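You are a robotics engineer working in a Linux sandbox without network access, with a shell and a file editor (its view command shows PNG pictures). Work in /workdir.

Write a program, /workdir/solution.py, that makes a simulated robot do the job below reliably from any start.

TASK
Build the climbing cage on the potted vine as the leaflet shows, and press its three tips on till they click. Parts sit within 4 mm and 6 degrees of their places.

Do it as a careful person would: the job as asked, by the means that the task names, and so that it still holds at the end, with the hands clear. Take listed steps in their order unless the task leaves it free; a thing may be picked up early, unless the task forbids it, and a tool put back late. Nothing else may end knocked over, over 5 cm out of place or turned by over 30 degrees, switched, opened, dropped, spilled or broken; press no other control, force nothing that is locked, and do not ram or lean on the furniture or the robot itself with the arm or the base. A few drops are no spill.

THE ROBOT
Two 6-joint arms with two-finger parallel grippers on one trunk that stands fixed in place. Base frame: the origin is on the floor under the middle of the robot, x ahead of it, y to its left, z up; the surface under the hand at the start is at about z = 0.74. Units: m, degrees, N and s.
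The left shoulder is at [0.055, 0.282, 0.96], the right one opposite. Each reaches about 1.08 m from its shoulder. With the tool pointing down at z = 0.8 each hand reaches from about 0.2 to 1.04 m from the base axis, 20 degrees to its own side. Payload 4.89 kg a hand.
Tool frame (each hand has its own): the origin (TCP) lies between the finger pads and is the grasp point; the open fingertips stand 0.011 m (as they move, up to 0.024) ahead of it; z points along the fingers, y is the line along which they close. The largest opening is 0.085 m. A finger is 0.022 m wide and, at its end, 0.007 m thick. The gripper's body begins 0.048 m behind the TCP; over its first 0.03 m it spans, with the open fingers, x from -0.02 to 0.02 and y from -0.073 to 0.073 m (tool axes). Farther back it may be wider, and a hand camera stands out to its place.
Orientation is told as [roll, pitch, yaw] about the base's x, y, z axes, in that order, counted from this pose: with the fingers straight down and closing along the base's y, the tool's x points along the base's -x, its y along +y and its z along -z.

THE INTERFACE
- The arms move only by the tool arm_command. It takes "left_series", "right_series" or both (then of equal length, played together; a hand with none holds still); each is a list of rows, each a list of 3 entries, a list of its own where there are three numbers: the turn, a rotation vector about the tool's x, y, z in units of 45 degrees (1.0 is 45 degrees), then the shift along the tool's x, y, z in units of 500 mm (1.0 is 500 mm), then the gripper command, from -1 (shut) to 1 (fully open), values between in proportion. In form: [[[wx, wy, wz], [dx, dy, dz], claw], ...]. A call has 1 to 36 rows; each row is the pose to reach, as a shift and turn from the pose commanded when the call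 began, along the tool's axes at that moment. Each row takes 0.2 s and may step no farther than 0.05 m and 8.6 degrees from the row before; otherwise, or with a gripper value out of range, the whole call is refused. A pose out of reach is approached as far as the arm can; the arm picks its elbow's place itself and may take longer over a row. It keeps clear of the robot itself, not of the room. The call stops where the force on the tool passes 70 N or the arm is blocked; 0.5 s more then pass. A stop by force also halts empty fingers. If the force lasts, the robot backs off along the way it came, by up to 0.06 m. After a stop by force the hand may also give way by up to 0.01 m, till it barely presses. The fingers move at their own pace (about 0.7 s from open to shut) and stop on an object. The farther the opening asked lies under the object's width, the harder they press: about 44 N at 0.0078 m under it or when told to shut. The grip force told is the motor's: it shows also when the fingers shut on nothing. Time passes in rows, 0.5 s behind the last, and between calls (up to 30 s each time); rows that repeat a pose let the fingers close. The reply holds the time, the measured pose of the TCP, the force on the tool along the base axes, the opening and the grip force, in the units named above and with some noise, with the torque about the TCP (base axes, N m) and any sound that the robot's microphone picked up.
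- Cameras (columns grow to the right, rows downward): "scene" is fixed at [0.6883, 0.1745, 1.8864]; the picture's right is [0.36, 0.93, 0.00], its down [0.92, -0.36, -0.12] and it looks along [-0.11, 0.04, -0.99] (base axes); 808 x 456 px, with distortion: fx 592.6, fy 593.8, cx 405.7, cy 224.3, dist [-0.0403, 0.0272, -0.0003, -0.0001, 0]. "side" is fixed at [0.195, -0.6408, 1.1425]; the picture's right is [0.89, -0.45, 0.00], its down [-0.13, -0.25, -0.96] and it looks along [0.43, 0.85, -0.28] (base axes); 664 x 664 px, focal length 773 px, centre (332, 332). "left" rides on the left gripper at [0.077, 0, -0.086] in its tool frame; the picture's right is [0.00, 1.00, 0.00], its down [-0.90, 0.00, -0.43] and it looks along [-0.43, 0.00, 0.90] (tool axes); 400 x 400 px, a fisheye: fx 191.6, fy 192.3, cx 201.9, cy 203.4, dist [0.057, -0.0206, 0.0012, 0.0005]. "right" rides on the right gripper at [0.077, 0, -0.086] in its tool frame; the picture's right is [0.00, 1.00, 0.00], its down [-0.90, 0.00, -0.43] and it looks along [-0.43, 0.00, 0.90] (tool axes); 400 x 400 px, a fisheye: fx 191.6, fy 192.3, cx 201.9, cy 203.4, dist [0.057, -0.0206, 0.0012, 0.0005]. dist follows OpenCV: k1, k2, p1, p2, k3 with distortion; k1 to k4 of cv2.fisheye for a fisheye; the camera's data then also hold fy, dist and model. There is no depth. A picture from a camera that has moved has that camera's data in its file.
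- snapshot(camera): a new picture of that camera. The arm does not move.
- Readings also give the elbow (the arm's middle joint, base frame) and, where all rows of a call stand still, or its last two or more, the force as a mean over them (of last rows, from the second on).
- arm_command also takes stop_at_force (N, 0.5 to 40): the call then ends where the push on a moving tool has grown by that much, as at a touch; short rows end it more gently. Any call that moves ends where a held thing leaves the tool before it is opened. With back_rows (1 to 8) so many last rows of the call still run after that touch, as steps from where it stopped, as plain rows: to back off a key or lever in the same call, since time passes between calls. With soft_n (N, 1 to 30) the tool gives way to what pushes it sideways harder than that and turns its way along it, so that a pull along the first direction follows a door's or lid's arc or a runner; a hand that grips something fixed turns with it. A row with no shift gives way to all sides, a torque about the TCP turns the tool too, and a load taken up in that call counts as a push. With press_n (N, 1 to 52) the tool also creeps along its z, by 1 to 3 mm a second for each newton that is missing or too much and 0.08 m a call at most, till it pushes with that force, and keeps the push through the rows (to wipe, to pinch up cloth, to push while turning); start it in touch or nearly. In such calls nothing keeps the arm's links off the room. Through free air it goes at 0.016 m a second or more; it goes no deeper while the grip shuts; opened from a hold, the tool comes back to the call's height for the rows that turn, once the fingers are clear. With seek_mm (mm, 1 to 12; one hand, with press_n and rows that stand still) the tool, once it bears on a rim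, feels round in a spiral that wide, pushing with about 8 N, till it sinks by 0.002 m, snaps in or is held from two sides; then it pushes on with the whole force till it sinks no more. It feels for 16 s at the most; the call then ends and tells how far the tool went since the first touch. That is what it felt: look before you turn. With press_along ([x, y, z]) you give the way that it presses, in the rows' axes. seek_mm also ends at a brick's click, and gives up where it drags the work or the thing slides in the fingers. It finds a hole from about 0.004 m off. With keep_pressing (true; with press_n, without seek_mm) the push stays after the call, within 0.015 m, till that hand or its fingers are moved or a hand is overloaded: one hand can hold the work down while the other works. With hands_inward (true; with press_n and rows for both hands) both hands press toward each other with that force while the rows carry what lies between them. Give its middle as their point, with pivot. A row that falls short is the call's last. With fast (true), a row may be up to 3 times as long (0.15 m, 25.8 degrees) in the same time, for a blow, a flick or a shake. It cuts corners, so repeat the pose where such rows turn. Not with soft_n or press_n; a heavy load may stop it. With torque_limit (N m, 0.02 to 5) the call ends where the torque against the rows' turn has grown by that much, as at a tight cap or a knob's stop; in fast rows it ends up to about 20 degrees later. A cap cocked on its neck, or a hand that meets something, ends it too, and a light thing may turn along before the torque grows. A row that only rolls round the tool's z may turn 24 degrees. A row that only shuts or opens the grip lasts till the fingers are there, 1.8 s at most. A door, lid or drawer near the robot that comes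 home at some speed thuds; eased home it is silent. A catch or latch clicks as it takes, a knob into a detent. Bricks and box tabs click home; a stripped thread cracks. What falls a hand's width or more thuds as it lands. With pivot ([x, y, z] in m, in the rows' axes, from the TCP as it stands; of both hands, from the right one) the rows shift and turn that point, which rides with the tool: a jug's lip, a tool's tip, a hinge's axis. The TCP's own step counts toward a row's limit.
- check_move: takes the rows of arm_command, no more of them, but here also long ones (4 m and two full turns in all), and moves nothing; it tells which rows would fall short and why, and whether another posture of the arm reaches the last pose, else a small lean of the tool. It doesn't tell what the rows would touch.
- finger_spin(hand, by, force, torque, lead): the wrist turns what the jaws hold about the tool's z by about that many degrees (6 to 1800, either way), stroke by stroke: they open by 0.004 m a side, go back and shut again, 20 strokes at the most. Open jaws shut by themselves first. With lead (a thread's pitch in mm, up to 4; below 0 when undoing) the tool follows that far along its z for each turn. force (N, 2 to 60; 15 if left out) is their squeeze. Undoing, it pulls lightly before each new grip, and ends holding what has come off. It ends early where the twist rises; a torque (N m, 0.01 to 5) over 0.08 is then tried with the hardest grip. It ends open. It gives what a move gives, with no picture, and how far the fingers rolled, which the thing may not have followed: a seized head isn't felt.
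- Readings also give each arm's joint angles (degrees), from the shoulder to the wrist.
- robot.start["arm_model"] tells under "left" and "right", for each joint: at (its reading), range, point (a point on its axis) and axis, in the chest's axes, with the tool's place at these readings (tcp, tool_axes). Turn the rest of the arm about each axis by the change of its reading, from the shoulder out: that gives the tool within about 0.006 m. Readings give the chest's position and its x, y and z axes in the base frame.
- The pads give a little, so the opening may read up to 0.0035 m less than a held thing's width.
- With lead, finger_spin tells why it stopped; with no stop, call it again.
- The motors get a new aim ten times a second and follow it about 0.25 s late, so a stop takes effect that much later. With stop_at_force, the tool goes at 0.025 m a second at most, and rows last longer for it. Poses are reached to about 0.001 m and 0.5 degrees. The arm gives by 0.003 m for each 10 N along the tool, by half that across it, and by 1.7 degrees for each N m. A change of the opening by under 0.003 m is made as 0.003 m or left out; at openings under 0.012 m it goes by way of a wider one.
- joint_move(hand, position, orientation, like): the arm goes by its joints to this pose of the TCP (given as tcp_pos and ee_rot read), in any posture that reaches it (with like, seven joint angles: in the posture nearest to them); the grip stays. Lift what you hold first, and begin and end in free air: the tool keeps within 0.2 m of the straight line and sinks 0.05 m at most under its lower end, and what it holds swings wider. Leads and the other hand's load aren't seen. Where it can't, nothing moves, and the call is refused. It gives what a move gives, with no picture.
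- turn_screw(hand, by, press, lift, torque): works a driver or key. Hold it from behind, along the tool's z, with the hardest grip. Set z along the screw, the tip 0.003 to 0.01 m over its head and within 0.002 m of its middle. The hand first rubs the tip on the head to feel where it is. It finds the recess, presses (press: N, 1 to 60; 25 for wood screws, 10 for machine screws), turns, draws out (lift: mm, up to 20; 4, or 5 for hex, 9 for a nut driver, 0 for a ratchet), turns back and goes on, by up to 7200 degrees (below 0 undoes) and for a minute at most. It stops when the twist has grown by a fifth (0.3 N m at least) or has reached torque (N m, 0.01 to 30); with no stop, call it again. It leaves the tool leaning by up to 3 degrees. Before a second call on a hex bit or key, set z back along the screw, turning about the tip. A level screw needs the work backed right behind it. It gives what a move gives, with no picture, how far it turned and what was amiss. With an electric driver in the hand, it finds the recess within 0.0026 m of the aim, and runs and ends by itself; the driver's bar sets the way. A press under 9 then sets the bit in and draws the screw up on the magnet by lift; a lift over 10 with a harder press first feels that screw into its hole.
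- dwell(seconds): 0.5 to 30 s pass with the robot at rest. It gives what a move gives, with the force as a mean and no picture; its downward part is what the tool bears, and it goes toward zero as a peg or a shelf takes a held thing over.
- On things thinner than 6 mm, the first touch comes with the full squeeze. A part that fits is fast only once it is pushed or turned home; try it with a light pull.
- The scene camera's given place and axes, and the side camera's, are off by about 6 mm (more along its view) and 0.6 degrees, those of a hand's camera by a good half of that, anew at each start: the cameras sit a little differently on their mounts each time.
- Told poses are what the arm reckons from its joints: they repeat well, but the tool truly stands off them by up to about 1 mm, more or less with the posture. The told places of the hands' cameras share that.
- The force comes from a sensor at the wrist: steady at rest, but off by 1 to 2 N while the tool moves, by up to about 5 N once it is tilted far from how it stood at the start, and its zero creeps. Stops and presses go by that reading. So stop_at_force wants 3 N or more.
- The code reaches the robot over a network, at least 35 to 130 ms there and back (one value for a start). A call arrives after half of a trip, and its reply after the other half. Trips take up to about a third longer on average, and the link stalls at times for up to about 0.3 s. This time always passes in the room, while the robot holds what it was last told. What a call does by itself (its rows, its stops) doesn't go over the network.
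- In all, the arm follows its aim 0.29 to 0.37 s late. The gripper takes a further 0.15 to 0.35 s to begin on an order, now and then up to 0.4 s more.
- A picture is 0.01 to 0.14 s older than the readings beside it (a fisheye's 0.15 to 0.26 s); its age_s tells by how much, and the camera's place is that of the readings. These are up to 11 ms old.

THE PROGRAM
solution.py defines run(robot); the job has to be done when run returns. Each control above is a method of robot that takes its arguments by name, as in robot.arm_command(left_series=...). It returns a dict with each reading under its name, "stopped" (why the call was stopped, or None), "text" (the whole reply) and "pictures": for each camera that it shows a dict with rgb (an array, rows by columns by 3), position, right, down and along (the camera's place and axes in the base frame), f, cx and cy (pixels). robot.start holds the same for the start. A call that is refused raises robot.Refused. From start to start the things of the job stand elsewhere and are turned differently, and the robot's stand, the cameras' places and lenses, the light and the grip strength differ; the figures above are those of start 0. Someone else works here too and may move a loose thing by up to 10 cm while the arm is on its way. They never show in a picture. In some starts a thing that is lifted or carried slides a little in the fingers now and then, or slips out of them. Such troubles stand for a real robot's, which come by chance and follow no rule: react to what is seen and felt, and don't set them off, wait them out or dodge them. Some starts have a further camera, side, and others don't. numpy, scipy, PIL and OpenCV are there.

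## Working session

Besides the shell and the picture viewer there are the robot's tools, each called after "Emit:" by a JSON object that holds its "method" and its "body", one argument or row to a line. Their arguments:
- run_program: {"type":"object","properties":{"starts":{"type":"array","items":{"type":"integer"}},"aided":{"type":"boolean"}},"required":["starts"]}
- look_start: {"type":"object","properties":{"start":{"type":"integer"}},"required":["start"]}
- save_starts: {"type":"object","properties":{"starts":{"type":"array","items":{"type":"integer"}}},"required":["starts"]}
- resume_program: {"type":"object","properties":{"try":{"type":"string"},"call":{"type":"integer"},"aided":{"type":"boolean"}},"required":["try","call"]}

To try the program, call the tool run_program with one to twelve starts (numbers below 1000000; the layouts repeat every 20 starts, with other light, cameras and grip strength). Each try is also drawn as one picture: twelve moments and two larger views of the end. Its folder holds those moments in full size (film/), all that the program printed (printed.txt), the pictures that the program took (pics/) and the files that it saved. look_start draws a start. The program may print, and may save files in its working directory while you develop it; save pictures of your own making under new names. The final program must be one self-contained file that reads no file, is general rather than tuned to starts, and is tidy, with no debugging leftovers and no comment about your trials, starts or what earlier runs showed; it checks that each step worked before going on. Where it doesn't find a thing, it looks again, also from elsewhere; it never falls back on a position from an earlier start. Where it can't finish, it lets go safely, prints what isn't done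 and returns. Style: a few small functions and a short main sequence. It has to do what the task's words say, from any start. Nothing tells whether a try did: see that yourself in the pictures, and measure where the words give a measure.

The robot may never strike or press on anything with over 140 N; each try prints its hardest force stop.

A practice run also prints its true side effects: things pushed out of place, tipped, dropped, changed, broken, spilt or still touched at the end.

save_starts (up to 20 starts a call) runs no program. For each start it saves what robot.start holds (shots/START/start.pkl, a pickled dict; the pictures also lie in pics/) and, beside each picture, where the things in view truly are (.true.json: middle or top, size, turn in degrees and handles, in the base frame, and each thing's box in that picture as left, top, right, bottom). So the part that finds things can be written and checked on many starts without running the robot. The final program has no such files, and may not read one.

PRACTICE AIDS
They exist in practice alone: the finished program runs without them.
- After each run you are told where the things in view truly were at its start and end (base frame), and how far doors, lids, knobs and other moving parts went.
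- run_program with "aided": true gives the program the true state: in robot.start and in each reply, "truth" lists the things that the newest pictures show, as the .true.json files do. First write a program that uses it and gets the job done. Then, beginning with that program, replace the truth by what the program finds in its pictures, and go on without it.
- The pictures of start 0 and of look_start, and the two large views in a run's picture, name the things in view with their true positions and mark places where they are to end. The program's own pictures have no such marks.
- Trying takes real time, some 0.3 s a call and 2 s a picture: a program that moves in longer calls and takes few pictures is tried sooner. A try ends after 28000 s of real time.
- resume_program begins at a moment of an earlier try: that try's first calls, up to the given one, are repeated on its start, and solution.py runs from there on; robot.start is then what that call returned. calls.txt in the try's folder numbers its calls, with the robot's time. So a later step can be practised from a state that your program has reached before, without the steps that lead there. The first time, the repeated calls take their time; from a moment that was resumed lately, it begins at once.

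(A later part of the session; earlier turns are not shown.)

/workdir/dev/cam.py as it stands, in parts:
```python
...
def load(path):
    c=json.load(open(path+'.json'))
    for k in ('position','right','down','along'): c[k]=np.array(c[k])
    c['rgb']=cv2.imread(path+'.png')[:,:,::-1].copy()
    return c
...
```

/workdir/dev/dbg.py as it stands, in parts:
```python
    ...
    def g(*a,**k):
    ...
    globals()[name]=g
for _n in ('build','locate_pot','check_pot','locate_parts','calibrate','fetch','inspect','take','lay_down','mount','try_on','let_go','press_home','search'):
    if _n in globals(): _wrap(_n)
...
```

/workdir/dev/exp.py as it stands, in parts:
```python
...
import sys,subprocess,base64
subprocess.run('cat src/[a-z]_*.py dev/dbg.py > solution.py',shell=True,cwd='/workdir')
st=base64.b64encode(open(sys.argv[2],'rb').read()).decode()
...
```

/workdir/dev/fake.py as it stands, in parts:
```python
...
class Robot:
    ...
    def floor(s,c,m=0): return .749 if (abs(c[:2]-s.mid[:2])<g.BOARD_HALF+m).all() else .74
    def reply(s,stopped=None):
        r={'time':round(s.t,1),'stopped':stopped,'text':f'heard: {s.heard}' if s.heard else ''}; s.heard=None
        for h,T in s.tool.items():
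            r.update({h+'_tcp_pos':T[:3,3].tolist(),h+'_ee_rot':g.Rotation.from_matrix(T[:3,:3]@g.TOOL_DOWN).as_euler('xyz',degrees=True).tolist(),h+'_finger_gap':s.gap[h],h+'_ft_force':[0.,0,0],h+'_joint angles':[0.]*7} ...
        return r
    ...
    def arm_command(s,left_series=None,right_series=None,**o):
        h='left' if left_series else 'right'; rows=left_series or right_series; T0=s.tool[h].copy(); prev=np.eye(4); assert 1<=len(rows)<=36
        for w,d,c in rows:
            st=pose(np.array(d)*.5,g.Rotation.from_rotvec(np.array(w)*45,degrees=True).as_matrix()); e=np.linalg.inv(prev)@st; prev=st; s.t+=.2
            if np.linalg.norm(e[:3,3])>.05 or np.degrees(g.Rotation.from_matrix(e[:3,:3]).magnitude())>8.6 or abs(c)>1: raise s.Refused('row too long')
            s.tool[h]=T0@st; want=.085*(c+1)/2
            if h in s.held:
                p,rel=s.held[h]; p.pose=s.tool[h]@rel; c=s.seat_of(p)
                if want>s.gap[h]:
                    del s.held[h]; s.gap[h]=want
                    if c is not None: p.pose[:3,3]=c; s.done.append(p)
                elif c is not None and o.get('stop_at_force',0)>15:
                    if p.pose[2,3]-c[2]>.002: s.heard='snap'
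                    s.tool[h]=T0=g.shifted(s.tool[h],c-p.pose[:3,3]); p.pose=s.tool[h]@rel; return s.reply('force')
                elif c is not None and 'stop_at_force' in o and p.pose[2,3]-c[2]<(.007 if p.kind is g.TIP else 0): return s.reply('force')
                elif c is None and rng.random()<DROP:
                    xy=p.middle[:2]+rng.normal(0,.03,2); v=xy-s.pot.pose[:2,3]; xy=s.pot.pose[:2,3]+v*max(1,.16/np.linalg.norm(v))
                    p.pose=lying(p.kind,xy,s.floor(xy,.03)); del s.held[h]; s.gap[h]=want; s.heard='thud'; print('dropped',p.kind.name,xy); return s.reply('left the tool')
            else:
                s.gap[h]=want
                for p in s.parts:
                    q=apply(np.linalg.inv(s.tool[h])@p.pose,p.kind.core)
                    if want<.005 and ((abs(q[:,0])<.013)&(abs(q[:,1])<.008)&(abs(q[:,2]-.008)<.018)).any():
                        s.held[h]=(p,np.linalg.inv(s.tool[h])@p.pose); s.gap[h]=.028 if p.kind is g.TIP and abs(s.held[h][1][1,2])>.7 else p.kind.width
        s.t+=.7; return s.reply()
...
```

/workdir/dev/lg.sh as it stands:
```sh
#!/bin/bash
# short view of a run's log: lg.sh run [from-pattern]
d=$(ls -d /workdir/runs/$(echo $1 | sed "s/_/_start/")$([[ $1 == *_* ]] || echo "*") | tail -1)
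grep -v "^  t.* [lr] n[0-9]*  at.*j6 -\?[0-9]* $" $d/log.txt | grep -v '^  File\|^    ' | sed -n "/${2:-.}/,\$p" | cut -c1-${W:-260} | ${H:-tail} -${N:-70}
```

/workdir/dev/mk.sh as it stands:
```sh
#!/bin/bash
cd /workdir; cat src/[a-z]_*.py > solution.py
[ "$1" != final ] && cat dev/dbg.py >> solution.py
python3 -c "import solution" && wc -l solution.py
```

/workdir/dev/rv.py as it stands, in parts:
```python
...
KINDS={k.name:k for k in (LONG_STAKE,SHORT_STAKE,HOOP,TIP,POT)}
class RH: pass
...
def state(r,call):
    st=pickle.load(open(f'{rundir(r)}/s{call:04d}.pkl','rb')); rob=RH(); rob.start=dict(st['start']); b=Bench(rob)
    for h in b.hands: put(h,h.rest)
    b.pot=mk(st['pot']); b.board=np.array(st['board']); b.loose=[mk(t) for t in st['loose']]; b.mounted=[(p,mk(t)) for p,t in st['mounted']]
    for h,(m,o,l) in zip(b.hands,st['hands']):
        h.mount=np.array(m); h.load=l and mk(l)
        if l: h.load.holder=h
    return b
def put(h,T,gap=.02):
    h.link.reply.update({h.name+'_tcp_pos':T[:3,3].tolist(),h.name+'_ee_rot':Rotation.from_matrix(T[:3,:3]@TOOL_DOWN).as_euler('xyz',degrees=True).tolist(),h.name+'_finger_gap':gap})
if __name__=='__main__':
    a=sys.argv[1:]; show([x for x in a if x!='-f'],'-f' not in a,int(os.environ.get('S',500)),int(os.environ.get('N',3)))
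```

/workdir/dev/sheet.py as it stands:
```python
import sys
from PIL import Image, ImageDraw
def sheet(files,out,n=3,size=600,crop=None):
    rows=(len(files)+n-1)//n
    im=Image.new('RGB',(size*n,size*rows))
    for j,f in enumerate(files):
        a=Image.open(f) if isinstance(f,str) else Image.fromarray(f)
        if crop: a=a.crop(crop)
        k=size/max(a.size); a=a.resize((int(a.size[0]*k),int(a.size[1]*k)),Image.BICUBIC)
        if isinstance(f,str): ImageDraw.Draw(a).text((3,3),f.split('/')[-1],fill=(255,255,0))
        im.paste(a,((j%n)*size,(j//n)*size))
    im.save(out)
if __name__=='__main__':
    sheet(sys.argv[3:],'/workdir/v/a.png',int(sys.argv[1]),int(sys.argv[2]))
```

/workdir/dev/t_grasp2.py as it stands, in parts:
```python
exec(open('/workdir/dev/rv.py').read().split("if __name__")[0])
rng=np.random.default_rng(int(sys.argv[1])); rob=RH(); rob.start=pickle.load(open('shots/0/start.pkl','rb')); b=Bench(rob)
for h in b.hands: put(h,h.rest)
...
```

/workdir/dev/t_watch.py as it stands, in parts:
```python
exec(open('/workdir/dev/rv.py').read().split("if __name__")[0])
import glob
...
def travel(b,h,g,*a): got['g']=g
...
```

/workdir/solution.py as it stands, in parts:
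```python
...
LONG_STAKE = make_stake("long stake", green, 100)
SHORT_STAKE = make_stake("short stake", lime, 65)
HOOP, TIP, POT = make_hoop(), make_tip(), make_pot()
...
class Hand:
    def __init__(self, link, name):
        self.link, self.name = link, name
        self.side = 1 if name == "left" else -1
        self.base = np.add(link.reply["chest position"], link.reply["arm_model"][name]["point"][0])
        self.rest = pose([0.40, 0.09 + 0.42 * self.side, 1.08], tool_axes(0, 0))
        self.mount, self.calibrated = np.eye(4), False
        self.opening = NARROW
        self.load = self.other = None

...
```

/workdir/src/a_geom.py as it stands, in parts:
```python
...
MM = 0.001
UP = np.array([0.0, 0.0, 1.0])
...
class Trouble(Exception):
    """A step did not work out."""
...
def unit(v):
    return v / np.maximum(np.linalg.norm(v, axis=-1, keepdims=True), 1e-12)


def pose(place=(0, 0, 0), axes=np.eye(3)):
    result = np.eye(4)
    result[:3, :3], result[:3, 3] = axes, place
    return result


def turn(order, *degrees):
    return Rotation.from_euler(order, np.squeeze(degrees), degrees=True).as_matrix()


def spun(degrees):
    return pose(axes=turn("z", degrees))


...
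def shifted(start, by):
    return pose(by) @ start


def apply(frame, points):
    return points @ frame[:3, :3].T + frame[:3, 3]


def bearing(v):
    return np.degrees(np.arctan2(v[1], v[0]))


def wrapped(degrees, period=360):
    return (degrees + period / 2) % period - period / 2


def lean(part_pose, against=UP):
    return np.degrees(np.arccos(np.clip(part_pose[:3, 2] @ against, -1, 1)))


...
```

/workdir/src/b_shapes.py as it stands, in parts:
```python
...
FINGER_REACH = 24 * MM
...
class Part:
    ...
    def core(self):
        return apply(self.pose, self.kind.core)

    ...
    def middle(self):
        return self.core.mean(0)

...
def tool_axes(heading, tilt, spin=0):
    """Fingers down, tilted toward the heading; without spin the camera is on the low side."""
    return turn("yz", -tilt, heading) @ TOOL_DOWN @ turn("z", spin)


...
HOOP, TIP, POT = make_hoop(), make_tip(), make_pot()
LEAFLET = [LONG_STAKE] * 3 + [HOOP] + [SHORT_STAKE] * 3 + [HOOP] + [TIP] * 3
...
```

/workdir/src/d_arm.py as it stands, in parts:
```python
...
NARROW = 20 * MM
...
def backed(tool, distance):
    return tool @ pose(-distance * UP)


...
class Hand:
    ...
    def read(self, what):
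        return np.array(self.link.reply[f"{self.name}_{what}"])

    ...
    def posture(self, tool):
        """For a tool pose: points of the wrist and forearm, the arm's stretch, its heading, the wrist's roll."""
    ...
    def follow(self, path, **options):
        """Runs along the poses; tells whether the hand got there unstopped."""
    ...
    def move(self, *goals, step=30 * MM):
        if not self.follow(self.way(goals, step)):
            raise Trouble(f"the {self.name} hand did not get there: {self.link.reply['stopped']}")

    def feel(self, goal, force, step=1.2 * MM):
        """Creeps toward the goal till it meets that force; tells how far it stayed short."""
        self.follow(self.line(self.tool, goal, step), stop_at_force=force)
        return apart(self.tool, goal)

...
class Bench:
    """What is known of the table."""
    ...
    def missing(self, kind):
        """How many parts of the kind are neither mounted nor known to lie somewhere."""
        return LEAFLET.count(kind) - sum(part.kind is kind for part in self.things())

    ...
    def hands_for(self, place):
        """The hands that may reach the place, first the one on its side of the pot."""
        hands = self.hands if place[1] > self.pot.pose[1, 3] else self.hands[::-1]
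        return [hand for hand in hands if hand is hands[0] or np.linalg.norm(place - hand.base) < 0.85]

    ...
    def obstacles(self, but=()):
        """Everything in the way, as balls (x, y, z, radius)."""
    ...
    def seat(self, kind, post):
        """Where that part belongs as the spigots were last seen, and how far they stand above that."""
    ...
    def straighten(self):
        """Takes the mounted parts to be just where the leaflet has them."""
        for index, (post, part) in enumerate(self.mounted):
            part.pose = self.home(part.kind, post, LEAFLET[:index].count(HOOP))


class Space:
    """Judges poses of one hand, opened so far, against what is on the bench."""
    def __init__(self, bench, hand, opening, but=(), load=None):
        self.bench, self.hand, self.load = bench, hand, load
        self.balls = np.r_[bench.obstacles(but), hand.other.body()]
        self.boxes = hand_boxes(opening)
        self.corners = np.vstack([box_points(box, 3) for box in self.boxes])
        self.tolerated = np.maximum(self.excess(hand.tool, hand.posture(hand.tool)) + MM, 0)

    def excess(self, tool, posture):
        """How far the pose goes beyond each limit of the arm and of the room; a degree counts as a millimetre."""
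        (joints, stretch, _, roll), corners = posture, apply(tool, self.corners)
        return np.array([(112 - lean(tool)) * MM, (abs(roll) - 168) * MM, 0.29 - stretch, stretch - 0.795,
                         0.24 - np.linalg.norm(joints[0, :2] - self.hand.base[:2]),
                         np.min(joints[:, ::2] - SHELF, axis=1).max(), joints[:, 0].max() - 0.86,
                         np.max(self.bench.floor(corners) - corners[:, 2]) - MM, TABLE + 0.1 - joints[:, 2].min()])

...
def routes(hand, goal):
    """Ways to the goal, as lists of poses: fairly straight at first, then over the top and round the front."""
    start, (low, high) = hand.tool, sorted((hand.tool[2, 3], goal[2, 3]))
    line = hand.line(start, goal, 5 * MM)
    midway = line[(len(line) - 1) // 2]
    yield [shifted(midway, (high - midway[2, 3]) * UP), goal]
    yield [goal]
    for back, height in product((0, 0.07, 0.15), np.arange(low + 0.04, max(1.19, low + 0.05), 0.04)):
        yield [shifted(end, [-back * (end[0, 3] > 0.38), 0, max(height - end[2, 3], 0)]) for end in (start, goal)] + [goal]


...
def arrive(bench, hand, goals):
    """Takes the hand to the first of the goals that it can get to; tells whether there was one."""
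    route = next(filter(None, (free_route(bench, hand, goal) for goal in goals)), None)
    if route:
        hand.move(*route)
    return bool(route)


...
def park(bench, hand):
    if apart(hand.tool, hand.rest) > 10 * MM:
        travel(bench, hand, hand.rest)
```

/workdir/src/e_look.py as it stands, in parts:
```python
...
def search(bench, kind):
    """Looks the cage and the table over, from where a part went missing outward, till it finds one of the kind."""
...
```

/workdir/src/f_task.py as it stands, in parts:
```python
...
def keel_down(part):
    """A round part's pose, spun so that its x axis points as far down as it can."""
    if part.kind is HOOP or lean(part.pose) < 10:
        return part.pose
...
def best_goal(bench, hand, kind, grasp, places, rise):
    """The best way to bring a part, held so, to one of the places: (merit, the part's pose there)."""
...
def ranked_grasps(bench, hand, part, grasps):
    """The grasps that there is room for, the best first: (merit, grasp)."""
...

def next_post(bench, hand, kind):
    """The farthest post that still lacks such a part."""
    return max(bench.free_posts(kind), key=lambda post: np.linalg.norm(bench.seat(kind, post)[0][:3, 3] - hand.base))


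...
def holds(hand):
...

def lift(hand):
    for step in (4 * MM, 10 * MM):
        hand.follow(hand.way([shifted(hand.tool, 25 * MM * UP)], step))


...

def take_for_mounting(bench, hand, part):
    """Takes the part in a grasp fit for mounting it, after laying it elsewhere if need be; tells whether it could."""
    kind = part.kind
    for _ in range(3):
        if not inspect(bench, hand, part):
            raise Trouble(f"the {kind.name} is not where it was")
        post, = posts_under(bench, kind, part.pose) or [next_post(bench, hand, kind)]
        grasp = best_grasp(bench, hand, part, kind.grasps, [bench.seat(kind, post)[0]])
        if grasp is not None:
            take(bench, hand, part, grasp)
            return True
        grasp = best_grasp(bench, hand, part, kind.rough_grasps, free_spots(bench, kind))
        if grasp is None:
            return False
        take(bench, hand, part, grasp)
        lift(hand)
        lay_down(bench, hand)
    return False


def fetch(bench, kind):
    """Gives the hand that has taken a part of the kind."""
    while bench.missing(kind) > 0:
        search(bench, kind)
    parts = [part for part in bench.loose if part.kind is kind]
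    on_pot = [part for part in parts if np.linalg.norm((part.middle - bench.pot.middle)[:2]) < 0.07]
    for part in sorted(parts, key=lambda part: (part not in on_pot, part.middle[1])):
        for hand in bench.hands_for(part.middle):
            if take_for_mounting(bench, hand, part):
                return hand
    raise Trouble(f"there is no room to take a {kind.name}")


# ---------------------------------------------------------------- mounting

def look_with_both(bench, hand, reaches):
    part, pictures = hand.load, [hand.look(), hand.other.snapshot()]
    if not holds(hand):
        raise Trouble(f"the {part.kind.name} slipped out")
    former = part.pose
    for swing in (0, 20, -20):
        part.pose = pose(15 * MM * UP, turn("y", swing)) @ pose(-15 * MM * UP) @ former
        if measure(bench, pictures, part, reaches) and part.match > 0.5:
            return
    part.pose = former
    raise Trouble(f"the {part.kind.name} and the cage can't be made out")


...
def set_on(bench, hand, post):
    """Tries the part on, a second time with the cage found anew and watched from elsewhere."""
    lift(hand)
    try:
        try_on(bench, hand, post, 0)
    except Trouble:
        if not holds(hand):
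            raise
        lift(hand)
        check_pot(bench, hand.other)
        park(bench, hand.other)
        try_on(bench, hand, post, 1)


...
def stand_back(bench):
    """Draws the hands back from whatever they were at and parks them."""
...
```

```bash
cd /workdir; python3 - <<'E'
def sub(f,a,b):
    s=open(f).read(); assert s.count(a)==1,(f,a,s.count(a)); open(f,'w').write(s.replace(a,b))
def cut(f,a,z,b):
    s=open(f).read(); i=s.index(a); j=s.index(z,i) if z else len(s); open(f,'w').write(s[:i]+b+s[j:])
B,C,D,E,F=[f'src/{n}.py' for n in 'b_shapes c_vision d_arm e_look f_task'.split()]
sub(D,"        hand.move(*route)\n","        hand.move(*route, step=(16 if hand.load else 30) * MM)\n")
sub(F,'''def next_post(''','''def best_stroke(bench, hand, part):
    """First and last pose for shut fingers to push the part to where it has more room, or None."""
    around, beside = Space(bench, hand, 0), Space(bench, hand, 0, [part])
    balls, options = bench.obstacles([part]), []

    def room(by):
        return np.min(np.linalg.norm(part.core[:, None] + by - balls[:, :3], axis=-1) - balls[:, 3])

    for way in range(0, 360, 15):
        push = turn("z", way)[:, 0]
        gain = min(room(55 * MM * push), 70 * MM) - room(0)
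        if gain < 5 * MM or room(15 * MM * push) < room(0) - 2 * MM:
            continue
        behind = np.max((part.middle - part.core) @ push) + part.kind.width / 2 + 17 * MM
        for heading, tilt in product(range(way, way + 360, 30), (0, 30, 45, 60)):
            first = backed(pose(part.middle - behind * push + (tilt / 6 - 6) * MM * UP, tool_axes(heading, tilt)), FINGER_REACH)
            stroke = [shifted(first, share * 65 * MM * push) for share in np.linspace(0, 1, 5)]
            merit = around.merit(first, backed(first, 50 * MM))
            if merit > -np.inf and beside.merit(*stroke) > -np.inf:
                options.append((merit + gain / MM / 2, stroke[::4]))
    return max(options, key=lambda option: option[0], default=(0, None))[1]


def next_post(''')
sub(F,'''def take_for_mounting(''','''def shove(bench, hand, part):
    """Pushes a part that is too hemmed in to be grasped into the open; tells whether there was a way to."""
    stroke = best_stroke(bench, hand, part)
    if stroke:
        park(bench, hand.other)
        hand.opening = 0
        travel(bench, hand, backed(stroke[0], 50 * MM))
        if hand.feel(stroke[0], 4, 3 * MM) < 4 * MM:
            hand.feel(stroke[1], 4, 3 * MM)
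        hand.move(backed(hand.tool, 50 * MM), step=8 * MM)
        hand.opening, bench.left_at = NARROW, stroke[1][:3, 3]
        bench.loose.remove(part)
    return bool(stroke)


def take_for_mounting(''')
cut(F,'def fetch(','# ---------------------------------------------------------------- mounting','''def fetch(bench, kind):
    """Gives the hand that has taken a part of the kind; one that lies on the pot comes first."""
    for _ in range(4):
        while bench.missing(kind) > 0:
            search(bench, kind)
        parts = [part for part in bench.loose if part.kind is kind]
        parts.sort(key=lambda part: (np.linalg.norm((part.middle - bench.pot.middle)[:2]) > 65 * MM, part.middle[1]))
        options = [(hand, part) for part in parts for hand in bench.hands_for(part.middle)]
        for hand, part in options:
            if take_for_mounting(bench, hand, part):
                return hand
        if not any(shove(bench, hand, part) for hand, part in options):
            break
    raise Trouble(f"there is no room to take a {kind.name}")


''')
sub('dev/dbg.py',"'press_home','search'):","'press_home','search','shove'):")
E
cat > dev/t_grasp3.py <<'E'
exec(open('/workdir/dev/rv.py').read().split("if __name__")[0])
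rng=np.random.default_rng(int(sys.argv[1])); rob=RH(); rob.start=pickle.load(open('shots/0/start.pkl','rb')); b=Bench(rob)
for h in b.hands: put(h,h.rest)
t0=time.time(); kind=KINDS[sys.argv[2]]
while time.time()-t0<200:
    b.board=pose([rng.choice([.59,.59,.64,.69]),rng.uniform(-.17,.03),.749]); b.pot=Part(POT,pose(b.board[:3,3]+[rng.uniform(-.115,.015),rng.uniform(.2,.27),-.009])@spun(rng.uniform(0,120)))
    b.mounted=[(None if k is HOOP else i%4,Part(k,np.eye(4))) for i,k in enumerate(LEAFLET[:LEAFLET.index(kind)])]; b.straighten()
    a=rng.uniform(120,290); r=rng.uniform(.068,.095); yaw=rng.uniform(0,360)
    p=Part(kind,pose(b.pot.pose[:3,3]+r*turn('z',a)[:,0]+kind.width/2*UP,turn('yz',90,yaw))@pose(-kind.core.mean(0))); b.loose=[p]
    if np.linalg.norm((apply(p.pose,kind.skin[:,:3])-b.pot.pose[:3,3])[:,:2],axis=1).min()<.058: continue
    out=[]
    for k in range(4):
        hs=b.hands_for(p.middle)
        if any(ranked_grasps(b,h,p,kind.grasps) or ranked_grasps(b,h,p,kind.rough_grasps) for h in hs): out.append('OK'); break
        t=time.time(); s=next(filter(None,(best_stroke(b,h,p) for h in hs)),None)
        if not s: out.append('STUCK'); break
        d=unit(s[1][:3,3]-s[0][:3,3]); p.pose=shifted(p.pose,.055*d); out.append(f"push {wrapped(bearing(d)-a):.0f} tilt {180-lean(s[0]):.0f} hd {wrapped(bearing(s[0][:,2])-bearing(d)):.0f} {time.time()-t:.0f}s")
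    print(f"a{a:.0f} r{r*1e3:.0f} yaw{wrapped(yaw-a,180):.0f}",*out,flush=True)
E
(python3 dev/t_grasp3.py 1 tip > /tmp/w1 2>&1 & python3 dev/t_grasp3.py 2 "short stake" > /tmp/w2 2>&1; wait); grep -c OK /tmp/w1 /tmp/w2; grep -v "[0-9] OK" /tmp/w1 | head -40;echo; grep -v "[0-9] OK" /tmp/w2 | head -20
```

```text
/tmp/w1:185
/tmp/w2:136
a248 r76 yaw-73 push 67 tilt 45 hd 90 1s OK
a167 r72 yaw2 STUCK
a276 r69 yaw-86 STUCK
a221 r75 yaw82 push -71 tilt 45 hd -90 1s OK
a168 r74 yaw62 push -78 tilt 45 hd -90 1s OK
a272 r79 yaw-60 push 88 tilt 45 hd 60 0s OK
a148 r78 yaw-34 push -73 tilt 30 hd -90 1s OK
a183 r71 yaw71 push -78 tilt 45 hd -90 1s OK
a133 r81 yaw-56 push 62 tilt 30 hd 90 1s OK
a245 r73 yaw77 push -80 tilt 45 hd -90 1s OK
a226 r87 yaw-39 push 74 tilt 45 hd 60 0s OK
a249 r78 yaw-18 push 81 tilt 45 hd 60 0s push 111 tilt 30 hd 60 0s OK
a165 r76 yaw50 push -90 tilt 45 hd -60 1s push -105 tilt 45 hd -60 1s OK
a284 r88 yaw18 push 76 tilt 45 hd 60 0s OK
a225 r75 yaw-82 push 75 tilt 45 hd 90 1s OK
a128 r70 yaw81 push -83 tilt 45 hd -90 1s OK
a233 r72 yaw-74 push 82 tilt 45 hd 90 1s OK
a155 r78 yaw41 push -65 tilt 45 hd -90 1s OK
a230 r76 yaw26 push 70 tilt 45 hd 90 0s OK
a286 r73 yaw-65 push 89 tilt 30 hd 90 0s OK
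a207 r75 yaw-66 push -72 tilt 45 hd -90 1s OK
a143 r83 yaw63 push -83 tilt 45 hd -60 1s push 37 tilt 45 hd 60 0s OK
a257 r75 yaw-31 push 88 tilt 45 hd 60 1s OK
a137 r78 yaw28 push 73 tilt 30 hd 90 1s push -32 tilt 45 hd -60 0s OK
a155 r83 yaw-55 push -65 tilt 45 hd -90 0s OK
a247 r78 yaw-35 push 83 tilt 45 hd 60 1s OK
a212 r92 yaw52 push -47 tilt 45 hd -90 0s OK
a143 r79 yaw49 push -83 tilt 45 hd -60 1s OK
a150 r90 yaw-42 push -60 tilt 45 hd -90 1s OK
a133 r70 yaw80 STUCK
a212 r81 yaw42 push -77 tilt 45 hd -60 0s OK
a288 r79 yaw71 push 72 tilt 30 hd 90 0s OK
a157 r77 yaw-19 push 68 tilt 45 hd 90 0s OK
a148 r77 yaw62 push -88 tilt 45 hd -60 1s OK
a169 r84 yaw-47 push 56 tilt 30 hd 90 0s OK
a258 r74 yaw-79 push 72 tilt 45 hd 90 0s OK
a252 r75 yaw34 push 78 tilt 45 hd 90 0s OK
a143 r81 yaw-14 STUCK
a255 r77 yaw11 push 75 tilt 45 hd 90 0s OK
a256 r77 yaw46 push 74 tilt 45 hd 90 0s STUCK

a239 r80 yaw84 push -59 tilt 45 hd -90 1s OK
a262 r71 yaw81 push -82 tilt 30 hd -90 0s push 8 tilt 30 hd 120 1s OK
a224 r76 yaw-77 push 76 tilt 30 hd 90 1s push -29 tilt 30 hd -120 1s OK
a129 r94 yaw-88 push -54 tilt 30 hd -90 1s OK
a257 r90 yaw-60 push 73 tilt 45 hd 60 1s STUCK
a259 r71 yaw89 push 71 tilt 45 hd 90 1s push -49 tilt 30 hd -120 0s push -19 tilt 45 hd 150 0s OK
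a135 r81 yaw77 push 60 tilt 30 hd 90 1s OK
a146 r79 yaw59 push -71 tilt 45 hd -60 1s push -71 tilt 30 hd -120 1s OK
a164 r79 yaw-58 push 76 tilt 45 hd 120 1s push 76 tilt 30 hd 120 1s OK
a235 r81 yaw-86 push 80 tilt 45 hd 60 0s STUCK
a261 r94 yaw-76 push 84 tilt 45 hd 60 1s STUCK
a272 r75 yaw77 push -77 tilt 30 hd -90 0s push -77 tilt 30 hd -120 0s OK
a288 r94 yaw67 push -63 tilt 30 hd -90 0s STUCK
a149 r78 yaw63 push -74 tilt 45 hd -60 1s push 16 tilt 30 hd 90 1s OK
a175 r73 yaw-89 push -70 tilt 45 hd -90 1s OK
a182 r86 yaw76 push -62 tilt 30 hd -90 1s push -77 tilt 30 hd -60 1s OK
a264 r69 yaw-76 push 81 tilt 45 hd 90 0s push -39 tilt 30 hd -120 1s push 96 tilt 45 hd 30 0s OK
a141 r90 yaw-73 push 69 tilt 45 hd 60 1s push -21 tilt 30 hd -90 0s OK
a251 r86 yaw54 push -71 tilt 30 hd -90 0s push -71 tilt 30 hd -120 1s OK
a176 r70 yaw87 push 79 tilt 45 hd 90 1s push -26 tilt 30 hd -90 1s OK
```

```bash
cd /workdir; cat > dev/resume.sh <<'E'
#!/bin/bash
# resume.sh RUN_start CALL : debug build that starts from the saved bench state of that call
cd /workdir; dev/mk.sh
python3 - $1 $2 >> solution.py <<'P'
import pickle,sys
st=pickle.load(open(f"runs/{sys.argv[1].replace('_','_start')}/s{int(sys.argv[2]):04d}.pkl",'rb'))
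import numpy as np
st['start']={k:(np.asarray(v).tolist() if k!='arm_model' else v) for k,v in st['start'].items()}
print(f"""
_ST={st!r}
_binit=Bench.__init__
def binit(b,robot):
    robot.start={{**_ST['start'],**robot.start}}; _binit(b,robot)
    K={{k.name:k for k in (LONG_STAKE,SHORT_STAKE,HOOP,TIP,POT)}}; mk=lambda t:Part(K[t[0]],np.array(t[1]))
    b.pot=mk(_ST['pot']); b.board=np.array(_ST['board']); b.loose=[mk(t) for t in _ST['loose']]; b.mounted=[(p,mk(t)) for p,t in _ST['mounted']]
    for h,(m,o,l) in zip(b.hands,_ST['hands']):
        h.mount,h.calibrated,h.opening=np.array(m),True,o; h.load=l and mk(l)
        if l: h.load.holder=h
Bench.__init__=binit
""")
P
E
chmod +x dev/resume.sh; ls runs/013_start41/s06*; dev/resume.sh 013_41 618; python3 -c "import solution"
```

```text
runs/013_start41/s0609.pkl
runs/013_start41/s0615.pkl
runs/013_start41/s0618.pkl
runs/013_start41/s0661.pkl
runs/013_start41/s0675.pkl
1427 solution.py
```

Emit:
{"method": "resume_program", "body": {
  "try": "013_start41",
  "call": 618,
  "aided": true
}}

```text
start 41: the program ran to its end; ended at 1418 s after 179 calls; force stops 0; side effects: none; picture: runs/016_start41/film.png
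truly, at the start (base frame, m): potted vine middle [0.59, 0.17, 0.825], turned -133.0 degrees; long stake middle [0.648, -0.008, 0.813], turned -90.0 degrees; long stake middle [0.648, -0.07, 0.813], turned -90.0 degrees; long stake middle [0.648, -0.132, 0.813], turned -90.0 degrees; cage hoop middle [0.556, 0.623, 0.755], turned 150.0 degrees; short stake middle [0.59, -0.008, 0.795], turned -90.0 degrees; short stake middle [0.59, -0.07, 0.795], turned -90.0 degrees; short stake middle [0.59, -0.132, 0.795], turned -90.0 degrees; cage hoop middle [0.551, 0.363, 0.755], turned -178.0 degrees; stake tip middle [0.498, 0.01, 0.757], turned 97.0 degrees; stake tip middle [0.548, -0.049, 0.759], turned -56.0 degrees; stake tip middle [0.596, 0.05, 0.75], turned -72.0 degrees; stake board middle [0.59, -0.07, 0.753], turned -90.0 degrees; tea towel middle [0.806, -0.232, 0.763], its own corners [[0.816, -0.094, 0.741], [0.737, -0.239, 0.741], [0.878, -0.34, 0.741], [0.884, -0.2, 0.752]], 23% lying open; yellow t-shirt middle [0.808, 0.074, 0.772], its own corners (two of the hem, then the upper outer ends) [[0.729, 0.07, 0.741], [0.801, 0.078, 0.741], [0.857, -0.024, 0.741], [0.753, 0.151, 0.741]], the middle of its top edge [0.892, 0.052, 0.745], 20% lying open; hoop board middle [0.573, 0.472, 0.744], turned -91.0 degrees
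truly, at the end (base frame, m): potted vine middle [0.59, 0.17, 0.825], turned -133.0 degrees; long stake middle [0.537, 0.154, 0.894], turned -74.0 degrees; long stake middle [0.63, 0.133, 0.894], turned -119.0 degrees; long stake middle [0.602, 0.223, 0.894], turned -42.0 degrees; cage hoop middle [0.591, 0.174, 1.013], turned 77.0 degrees; short stake middle [0.537, 0.154, 0.988], turned -64.0 degrees; short stake middle [0.63, 0.134, 0.988], turned -87.0 degrees; short stake middle [0.602, 0.223, 0.988], turned -63.0 degrees; cage hoop middle [0.586, 0.169, 0.936], turned -163.0 degrees; stake tip middle [0.63, 0.133, 1.033], turned 119.0 degrees; stake tip middle [0.602, 0.223, 1.033], turned 88.0 degrees; stake tip middle [0.538, 0.154, 1.033], turned -148.0 degrees; hoop board middle [0.573, 0.472, 0.744], turned -91.0 degrees
The cage is built and its tips are pressed on.
troubles [] heard ['snap'] mounted 11 cpu 29
```

```bash
cd /workdir; W=170 N=60 dev/lg.sh 016_41 "== fetch" | grep -v "fit#" | head -40
```

```text
== fetch #59 tip
== inspect #59 left tip [507.3 183.9 750.8] lean 89.0/-74 m0.93/88
 find#11 tip [13, 14]  [507.6 184.6 749.9] lean 88.7/-72 m0.92/106
== inspect #69 right tip [507.6 184.6 749.9] lean 88.7/-72 m0.92/88
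 find#12 tip [15, 16]  [507.7 184.8 748.9] lean 87.4/-75 m0.97/112
== shove #79 left tip [507.7 184.8 748.9] lean 87.4/-75 m0.97/88
  t1260.2 #84 l n17 {'stop_at_force': 4} at [508.4 127.5 768.1] err [0.5 0.  0.1] F[ 1.8 -0.3  0.1] gap 0.0 j6 79 
  t1265.3 #85 l n22 {'stop_at_force': 4} at [491.  190.5 768.2] err [-0.1  0.2  0.2] F[ 1.9 -0.8 -0.1] gap 0.0 j6 72 
== search #86 tip
 find#13 tip [17, 18, 19]  [495.8 234.8 749.9] lean 90.2/-77 m1.00/156
== inspect #100 left tip [495.8 234.8 749.9] lean 90.2/-77 m1.00/156
 find#14 tip [20, 21]  [495.7 234.3 750.7] lean 90.2/-77 m1.00/117
== inspect #110 left tip [495.7 234.3 750.7] lean 90.2/-77 m1.00/156
 find#15 tip [22, 23]  [496.  234.3 750.5] lean 89.4/-78 m1.00/124
== take #118 left tip [496.  234.3 750.5] lean 89.4/-78 m1.00/156
  t1326.5 #124 l n9 {'stop_at_force': 6} at [495.8 236.8 765.5] err [ 0.4 -0.1  0. ] F[1.4 0.5 0.1] gap 32.0 j6 -82 
== lay_down #127 left
  t1347.3 #131 l n40 {'stop_at_force': 4} at [388.5  -8.8 766.2] err [ 0.3 -0.4 17.1] F[2.3 0.6 0.2] gap 20.8 j6 -2 |stopped in row 28 (left hand): the force on the tool 
== let_go #131 left
== inspect #133 left tip [390.1 -10.5 751.2] lean 90.0/-40 m1.00/156
 find#17 tip [25, 26]  [389.8 -12.  750.5] lean 90.3/-41 m1.00/177
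== take #141 left tip [389.8 -12.  750.5] lean 90.3/-41 m1.00/156
  t1370.2 #147 l n8 {'stop_at_force': 6} at [409.7 -29.  766.2] err [-0.4  0.4 -0.4] F[ 0.6 -1.1  0.3] gap 31.6 j6 -1 
== mount #148 left
== try_on #150 left
  t1382.8 #154 l n1 {'stop_at_force': 5} at [ 529.7  167.7 1089.4] err [ 0.6 -0.   0.2] F[ 2.5 -0.4 -0.2] gap 20.8 j6 -56 
  t1399.8 #169 l n18 {'stop_at_force': 5} at [ 529.4  167.  1053.9] err [-0.   0.3 10.3] F[ 2.7  0.  -1.8] gap 20.8 j6 -56 |stopped in row 12 (left hand): the force on th
== press_home #169 left
  ** heard snap call 170
  t1404.3 #170 l n35 {'stop_at_force': 20} at [ 529.4  166.9 1046. ] err [ 0.  -0.1 27.1] F[2.8 0.1 1.1] gap 20.8 j6 -56 |stopped in row 19 (left hand): the force on the 
== let_go #170 left
```

```bash
cd /workdir; dev/mk.sh; (DROP=0.004 python3 dev/fake.py 3 1 > /tmp/f4 2>&1 & python3 dev/fake.py 6 > /tmp/f15 2>&1; wait); cat /tmp/f4 /tmp/f15
```

```text
1427 solution.py
dropped hoop [0.7 0.3]
Setback: the left hand did not get there: left the tool.
dropped short stake [0.5 0.2]
Setback: something is in the way of the short stake.
dropped short stake [0.4 0.3]
Setback: the short stake is not where it was.
dropped hoop [0.6 0.4]
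Setback: the left hand did not get there: left the tool.
dropped tip [ 0.6 -0. ]
Setback: the tip is not where it was.
dropped tip [ 0.6 -0.1]
Setback: the right hand did not get there: left the tool.
Setback: there is no room to take a tip.
Setback: there is no room to take a tip.
Setback: there is no room to take a tip.
Setback: there is no room to take a tip.
Setback: there is no room to take a tip.
Not mounted: tip.
troubles ['#238', '#440', '#543', '#661', '#834', '#994', '#1133', '#1230', '#1327', '#1424', '#1521'] heard ['thud', 'thud', 'thud', 'thud', 'thud', 'snap', 'thud', 'snap'] mounted 10 cpu 351
layout 3 done 10 t 1820
Setback: there is no free way for the right hand.
Setback: there is no free way for the right hand.
Setback: there is no free way for the right hand.
Setback: there is no free way for the right hand.
Setback: there is no free way for the right hand.
Not mounted: long stake, long stake, long stake, hoop, short stake, short stake, short stake, hoop, tip, tip, tip.
troubles ['#0', '#0', '#0', '#0', '#0'] heard None mounted 0 cpu 4
layout 6 done 0 t 0
```

```bash
cd /workdir; sed -i 's/np.arange(low + 0.04, max(1.19, low + 0.05), 0.04)/np.arange(low, max(1.19, low + 0.05), 0.04)/; s/hand.posture(hand.tool)) + MM, 0)/hand.posture(hand.tool)) + 2 * MM, 0)/' src/d_arm.py; grep "inspect\|shove\|== take\|lay_down" /tmp/fake3/log.txt | tail -8; cat > /tmp/a.py <<'E'
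exec(open('/workdir/dev/rv.py').read().split("if __name__")[0])
Hand.reaches=lambda s,*g:True
def mv(s,*g,**k): put(s,g[-1]); print(len(g),end=' ')
Hand.move=mv
for i in range(20):
    rob=RH(); rob.start=pickle.load(open(f'shots/{i}/start.pkl','rb')); b=Bench(rob); stand_back(b); print('|',end='')
E
python3 /tmp/a.py
```

```text
== inspect #1413 left tip [389.3 -28.1 734.7] lean 90.1/40 m1.00/107
== shove #1424 right tip [389.2 -27.9 734.7] lean 90.2/39 m1.00/107
== shove #1424 left tip [389.2 -27.9 734.7] lean 90.2/39 m1.00/107
== inspect #1494 right tip [389.4 -28.3 735.1] lean 90.6/41 m1.00/108
== inspect #1502 right tip [389.3 -28.  734.5] lean 89.3/40 m1.00/108
== inspect #1510 left tip [389.3 -28.1 734.6] lean 89.9/40 m1.00/108
== shove #1521 right tip [389.3 -28.  734.3] lean 89.3/40 m1.00/108
== shove #1521 left tip [389.3 -28.  734.3] lean 89.3/40 m1.00/108
2 2 |2 2 |2 2 |2 2 |2 2 |2 2 |3 3 |2 2 |2 2 |2 2 |2 2 |2 2 |2 2 |2 2 |2 2 |2 2 |2 2 |2 2 |2 1 |2 2 |
```

```bash
cd /workdir; python3 - <<'E'
s=open('dev/fake.py').read()
s=s.replace("                elif c is None and rng.random()<DROP:","                elif 'stop_at_force' in o and p.pose[2,3]<.8 and apply(p.pose,p.kind.skin[:,:3])[:,2].min()<s.floor(p.middle)+.0005: return s.reply('force')\n                elif c is None and rng.random()<DROP:")
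open('dev/fake.py','w').write(s)
E
dev/mk.sh; (DROP=0.002 python3 dev/fake.py 3 1 > /tmp/f4 2>&1 & python3 dev/fake.py 6 > /tmp/f15 2>&1; wait); cat /tmp/f4 /tmp/f15
```

```text
1427 solution.py
dropped tip [ 0.6 -0. ]
Setback: the tip is not where it was.
The cage is built and its tips are pressed on.
troubles ['#516'] heard ['snap', 'thud', 'snap', 'snap'] mounted 11 cpu 147
layout 3 done 11 t 879
The cage is built and its tips are pressed on.
troubles ['#532'] heard ['snap', 'snap', 'snap'] mounted 11 cpu 137
layout 6 done 11 t 757
```

```bash
cd /workdir; python3 - <<'E'
def sub(f,a,b):
    s=open(f).read(); assert s.count(a)==1,(f,a,s.count(a)); open(f,'w').write(s.replace(a,b))
F='src/f_task.py'
sub(F,'''def lift(hand):
    for step in (4 * MM, 10 * MM):
        hand.follow(hand.way([shifted(hand.tool, 25 * MM * UP)], step))
''','''def check_hold(hand):
    if not holds(hand):
        raise Trouble(f"the {hand.load.kind.name} slipped out")


def lift(hand):
    for step in (4 * MM, 10 * MM):
        hand.follow(hand.way([shifted(hand.tool, 25 * MM * UP)], step))
        check_hold(hand)
''')
sub(F,'''    if not holds(hand):
        raise Trouble(f"the {part.kind.name} slipped out")
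    former''','''    check_hold(hand)
    former''')
sub(F,'''    except Trouble:
        if not holds(hand):
            raise
        lift(hand)''','''    except Trouble:
        check_hold(hand)
        lift(hand)''')
E
grep -B8 "TROUBLE" /tmp/fake6/log.txt | cut -c1-220; dev/mk.sh
```

```text
 fit#73 [117] tip [518.6 -61.3 759.4] lean 90.0/14 m1.00/85 moved [0.1 0.3 0.3] 0.6deg
  t690.4 #528 r n4  at [558.1 -51.  789.4] err [-0. -0.  0.] F[0. 0. 0.] gap 32.0 j6 0 
  t692.7 #529 r n8 {'stop_at_force': 6} at [544.4 -54.7 775.3] err [ 0. -0.  0.] F[0. 0. 0.] gap 32.0 j6 0 
  t693.6 #530 r n1  at [544.4 -54.7 775.3] err [ 0.  0. -0.] F[0. 0. 0.] gap 20.0 j6 0 
== mount #530 right
  t695.7 #531 r n7  at [544.4 -54.7 800.3] err [ 0.  0. -0.] F[0. 0. 0.] gap 20.0 j6 0 
  t697.0 #532 r n3  at [544.4 -54.7 825.3] err [ 0. -0.  0.] F[0. 0. 0.] gap 20.0 j6 0 
== try_on #532 right
!! TROUBLE try_on there is no free way for the right hand
1431 solution.py
```

```bash
cd /workdir; grep -A14 "TROUBLE" /tmp/fake6/log.txt | grep "  t" | cut -c1-120 | head -4;  cat > /tmp/a.py <<'E'
exec(open('/workdir/dev/rv.py').read().split("if __name__")[0])
rundir=lambda r:'/tmp/fake6'
Hand.reaches=lambda s,*g:True
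b=state('',530); h=b.hands[1]; p=h.load; b0=state('',523) if 0 else None
import glob
c=sorted(int(f[-8:-4]) for f in glob.glob('/tmp/fake6/s0*.pkl')); c=c[c.index(530)-1]; q=min(state('',c).loose,key=lambda q:np.linalg.norm(q.middle-[.52,-.06,.76]))
T=shifted(keel_down(q)@np.linalg.inv(p.pose),.05*UP); put(h,T); h.opening=0; print(T[:3,3],bearing(T[:,2]),180-lean(T),h.posture(T)[1:])
post=next_post(b,h,TIP); seat,st=b.seat(TIP,post); m,goal=best_goal(b,h,TIP,np.linalg.inv(p.pose),[seat],.07); G=shifted(goal@np.linalg.inv(p.pose),.044*UP); print(G[:3,3],bearing(G[:,2]),h.posture(G)[1:])
sp=Space(b,h,.02,load=p); print(sp.room(T),sp.room(G))
for r in list(routes(h,G))[::3]:
    W=h.way(r,.015); rm=[sp.room(t) for t in W]; i=int(np.argmin(rm)); print([x[:3,3].round(2).tolist() for x in r[:-1]],i,len(W),round(rm[i],3),np.flatnonzero(sp.excess(W[i],h.posture(W[i]))>sp.tolerated))
E
python3 /tmp/a.py
```

```text
  t699.1 #533 r n7  at [544.4 -54.7 850.3] err [-0. -0.  0.] F[0. 0. 0.] gap 20.0 j6 0 
  t700.4 #534 r n3  at [544.4 -54.7 875.3] err [-0.  0.  0.] F[0. 0. 0.] gap 20.0 j6 0 
  t707.2 #537 r n27  at [ 400. -330. 1080.] err [0. 0. 0.] F[0. 0. 0.] gap 20.0 j6 0 
  t711.5 #539 l n18  at [ 486.2   74.  1065.7] err [ 0. -0.  0.] F[0. 0. 0.] gap 20.0 j6 0 
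[ 0.54 -0.05  0.83] -164.98782664334814 45.21761858677479 (np.float64(0.6945463779133593), np.float64(22.190467768107112), np.float64(-5.069855204796936))
[0.42 0.06 1.09] 75.0 (np.float64(0.42246589329642203), np.float64(27.407230651898892), np.float64(37.74648135984187))
0.027487202127196145 0.02849993825090895
[[0.48, 0.0, 1.09]] 9 29 -0.011 []
[[0.54, -0.05, 0.87], [0.42, 0.06, 1.09]] 9 24 -0.011 []
[[0.54, -0.05, 0.99], [0.42, 0.06, 1.09]] 21 32 -0.006 []
[[0.54, -0.05, 1.11], [0.42, 0.06, 1.11]] 13 41 -1.0 [5]
[[0.47, -0.05, 0.83], [0.35, 0.06, 1.09]] 11 31 -0.011 []
[[0.47, -0.05, 0.95], [0.35, 0.06, 1.09]] 14 35 -0.011 []
[[0.47, -0.05, 1.07], [0.35, 0.06, 1.09]] 13 42 -1.0 [5]
[[0.47, -0.05, 1.19], [0.35, 0.06, 1.19]] 13 53 -1.0 [5]
[[0.39, -0.05, 0.91], [0.27, 0.06, 1.09]] 13 43 -0.011 []
[[0.39, -0.05, 1.03], [0.27, 0.06, 1.09]] 8 48 -0.008 []
[[0.39, -0.05, 1.15], [0.27, 0.06, 1.15]] 12 55 -0.011 []
```

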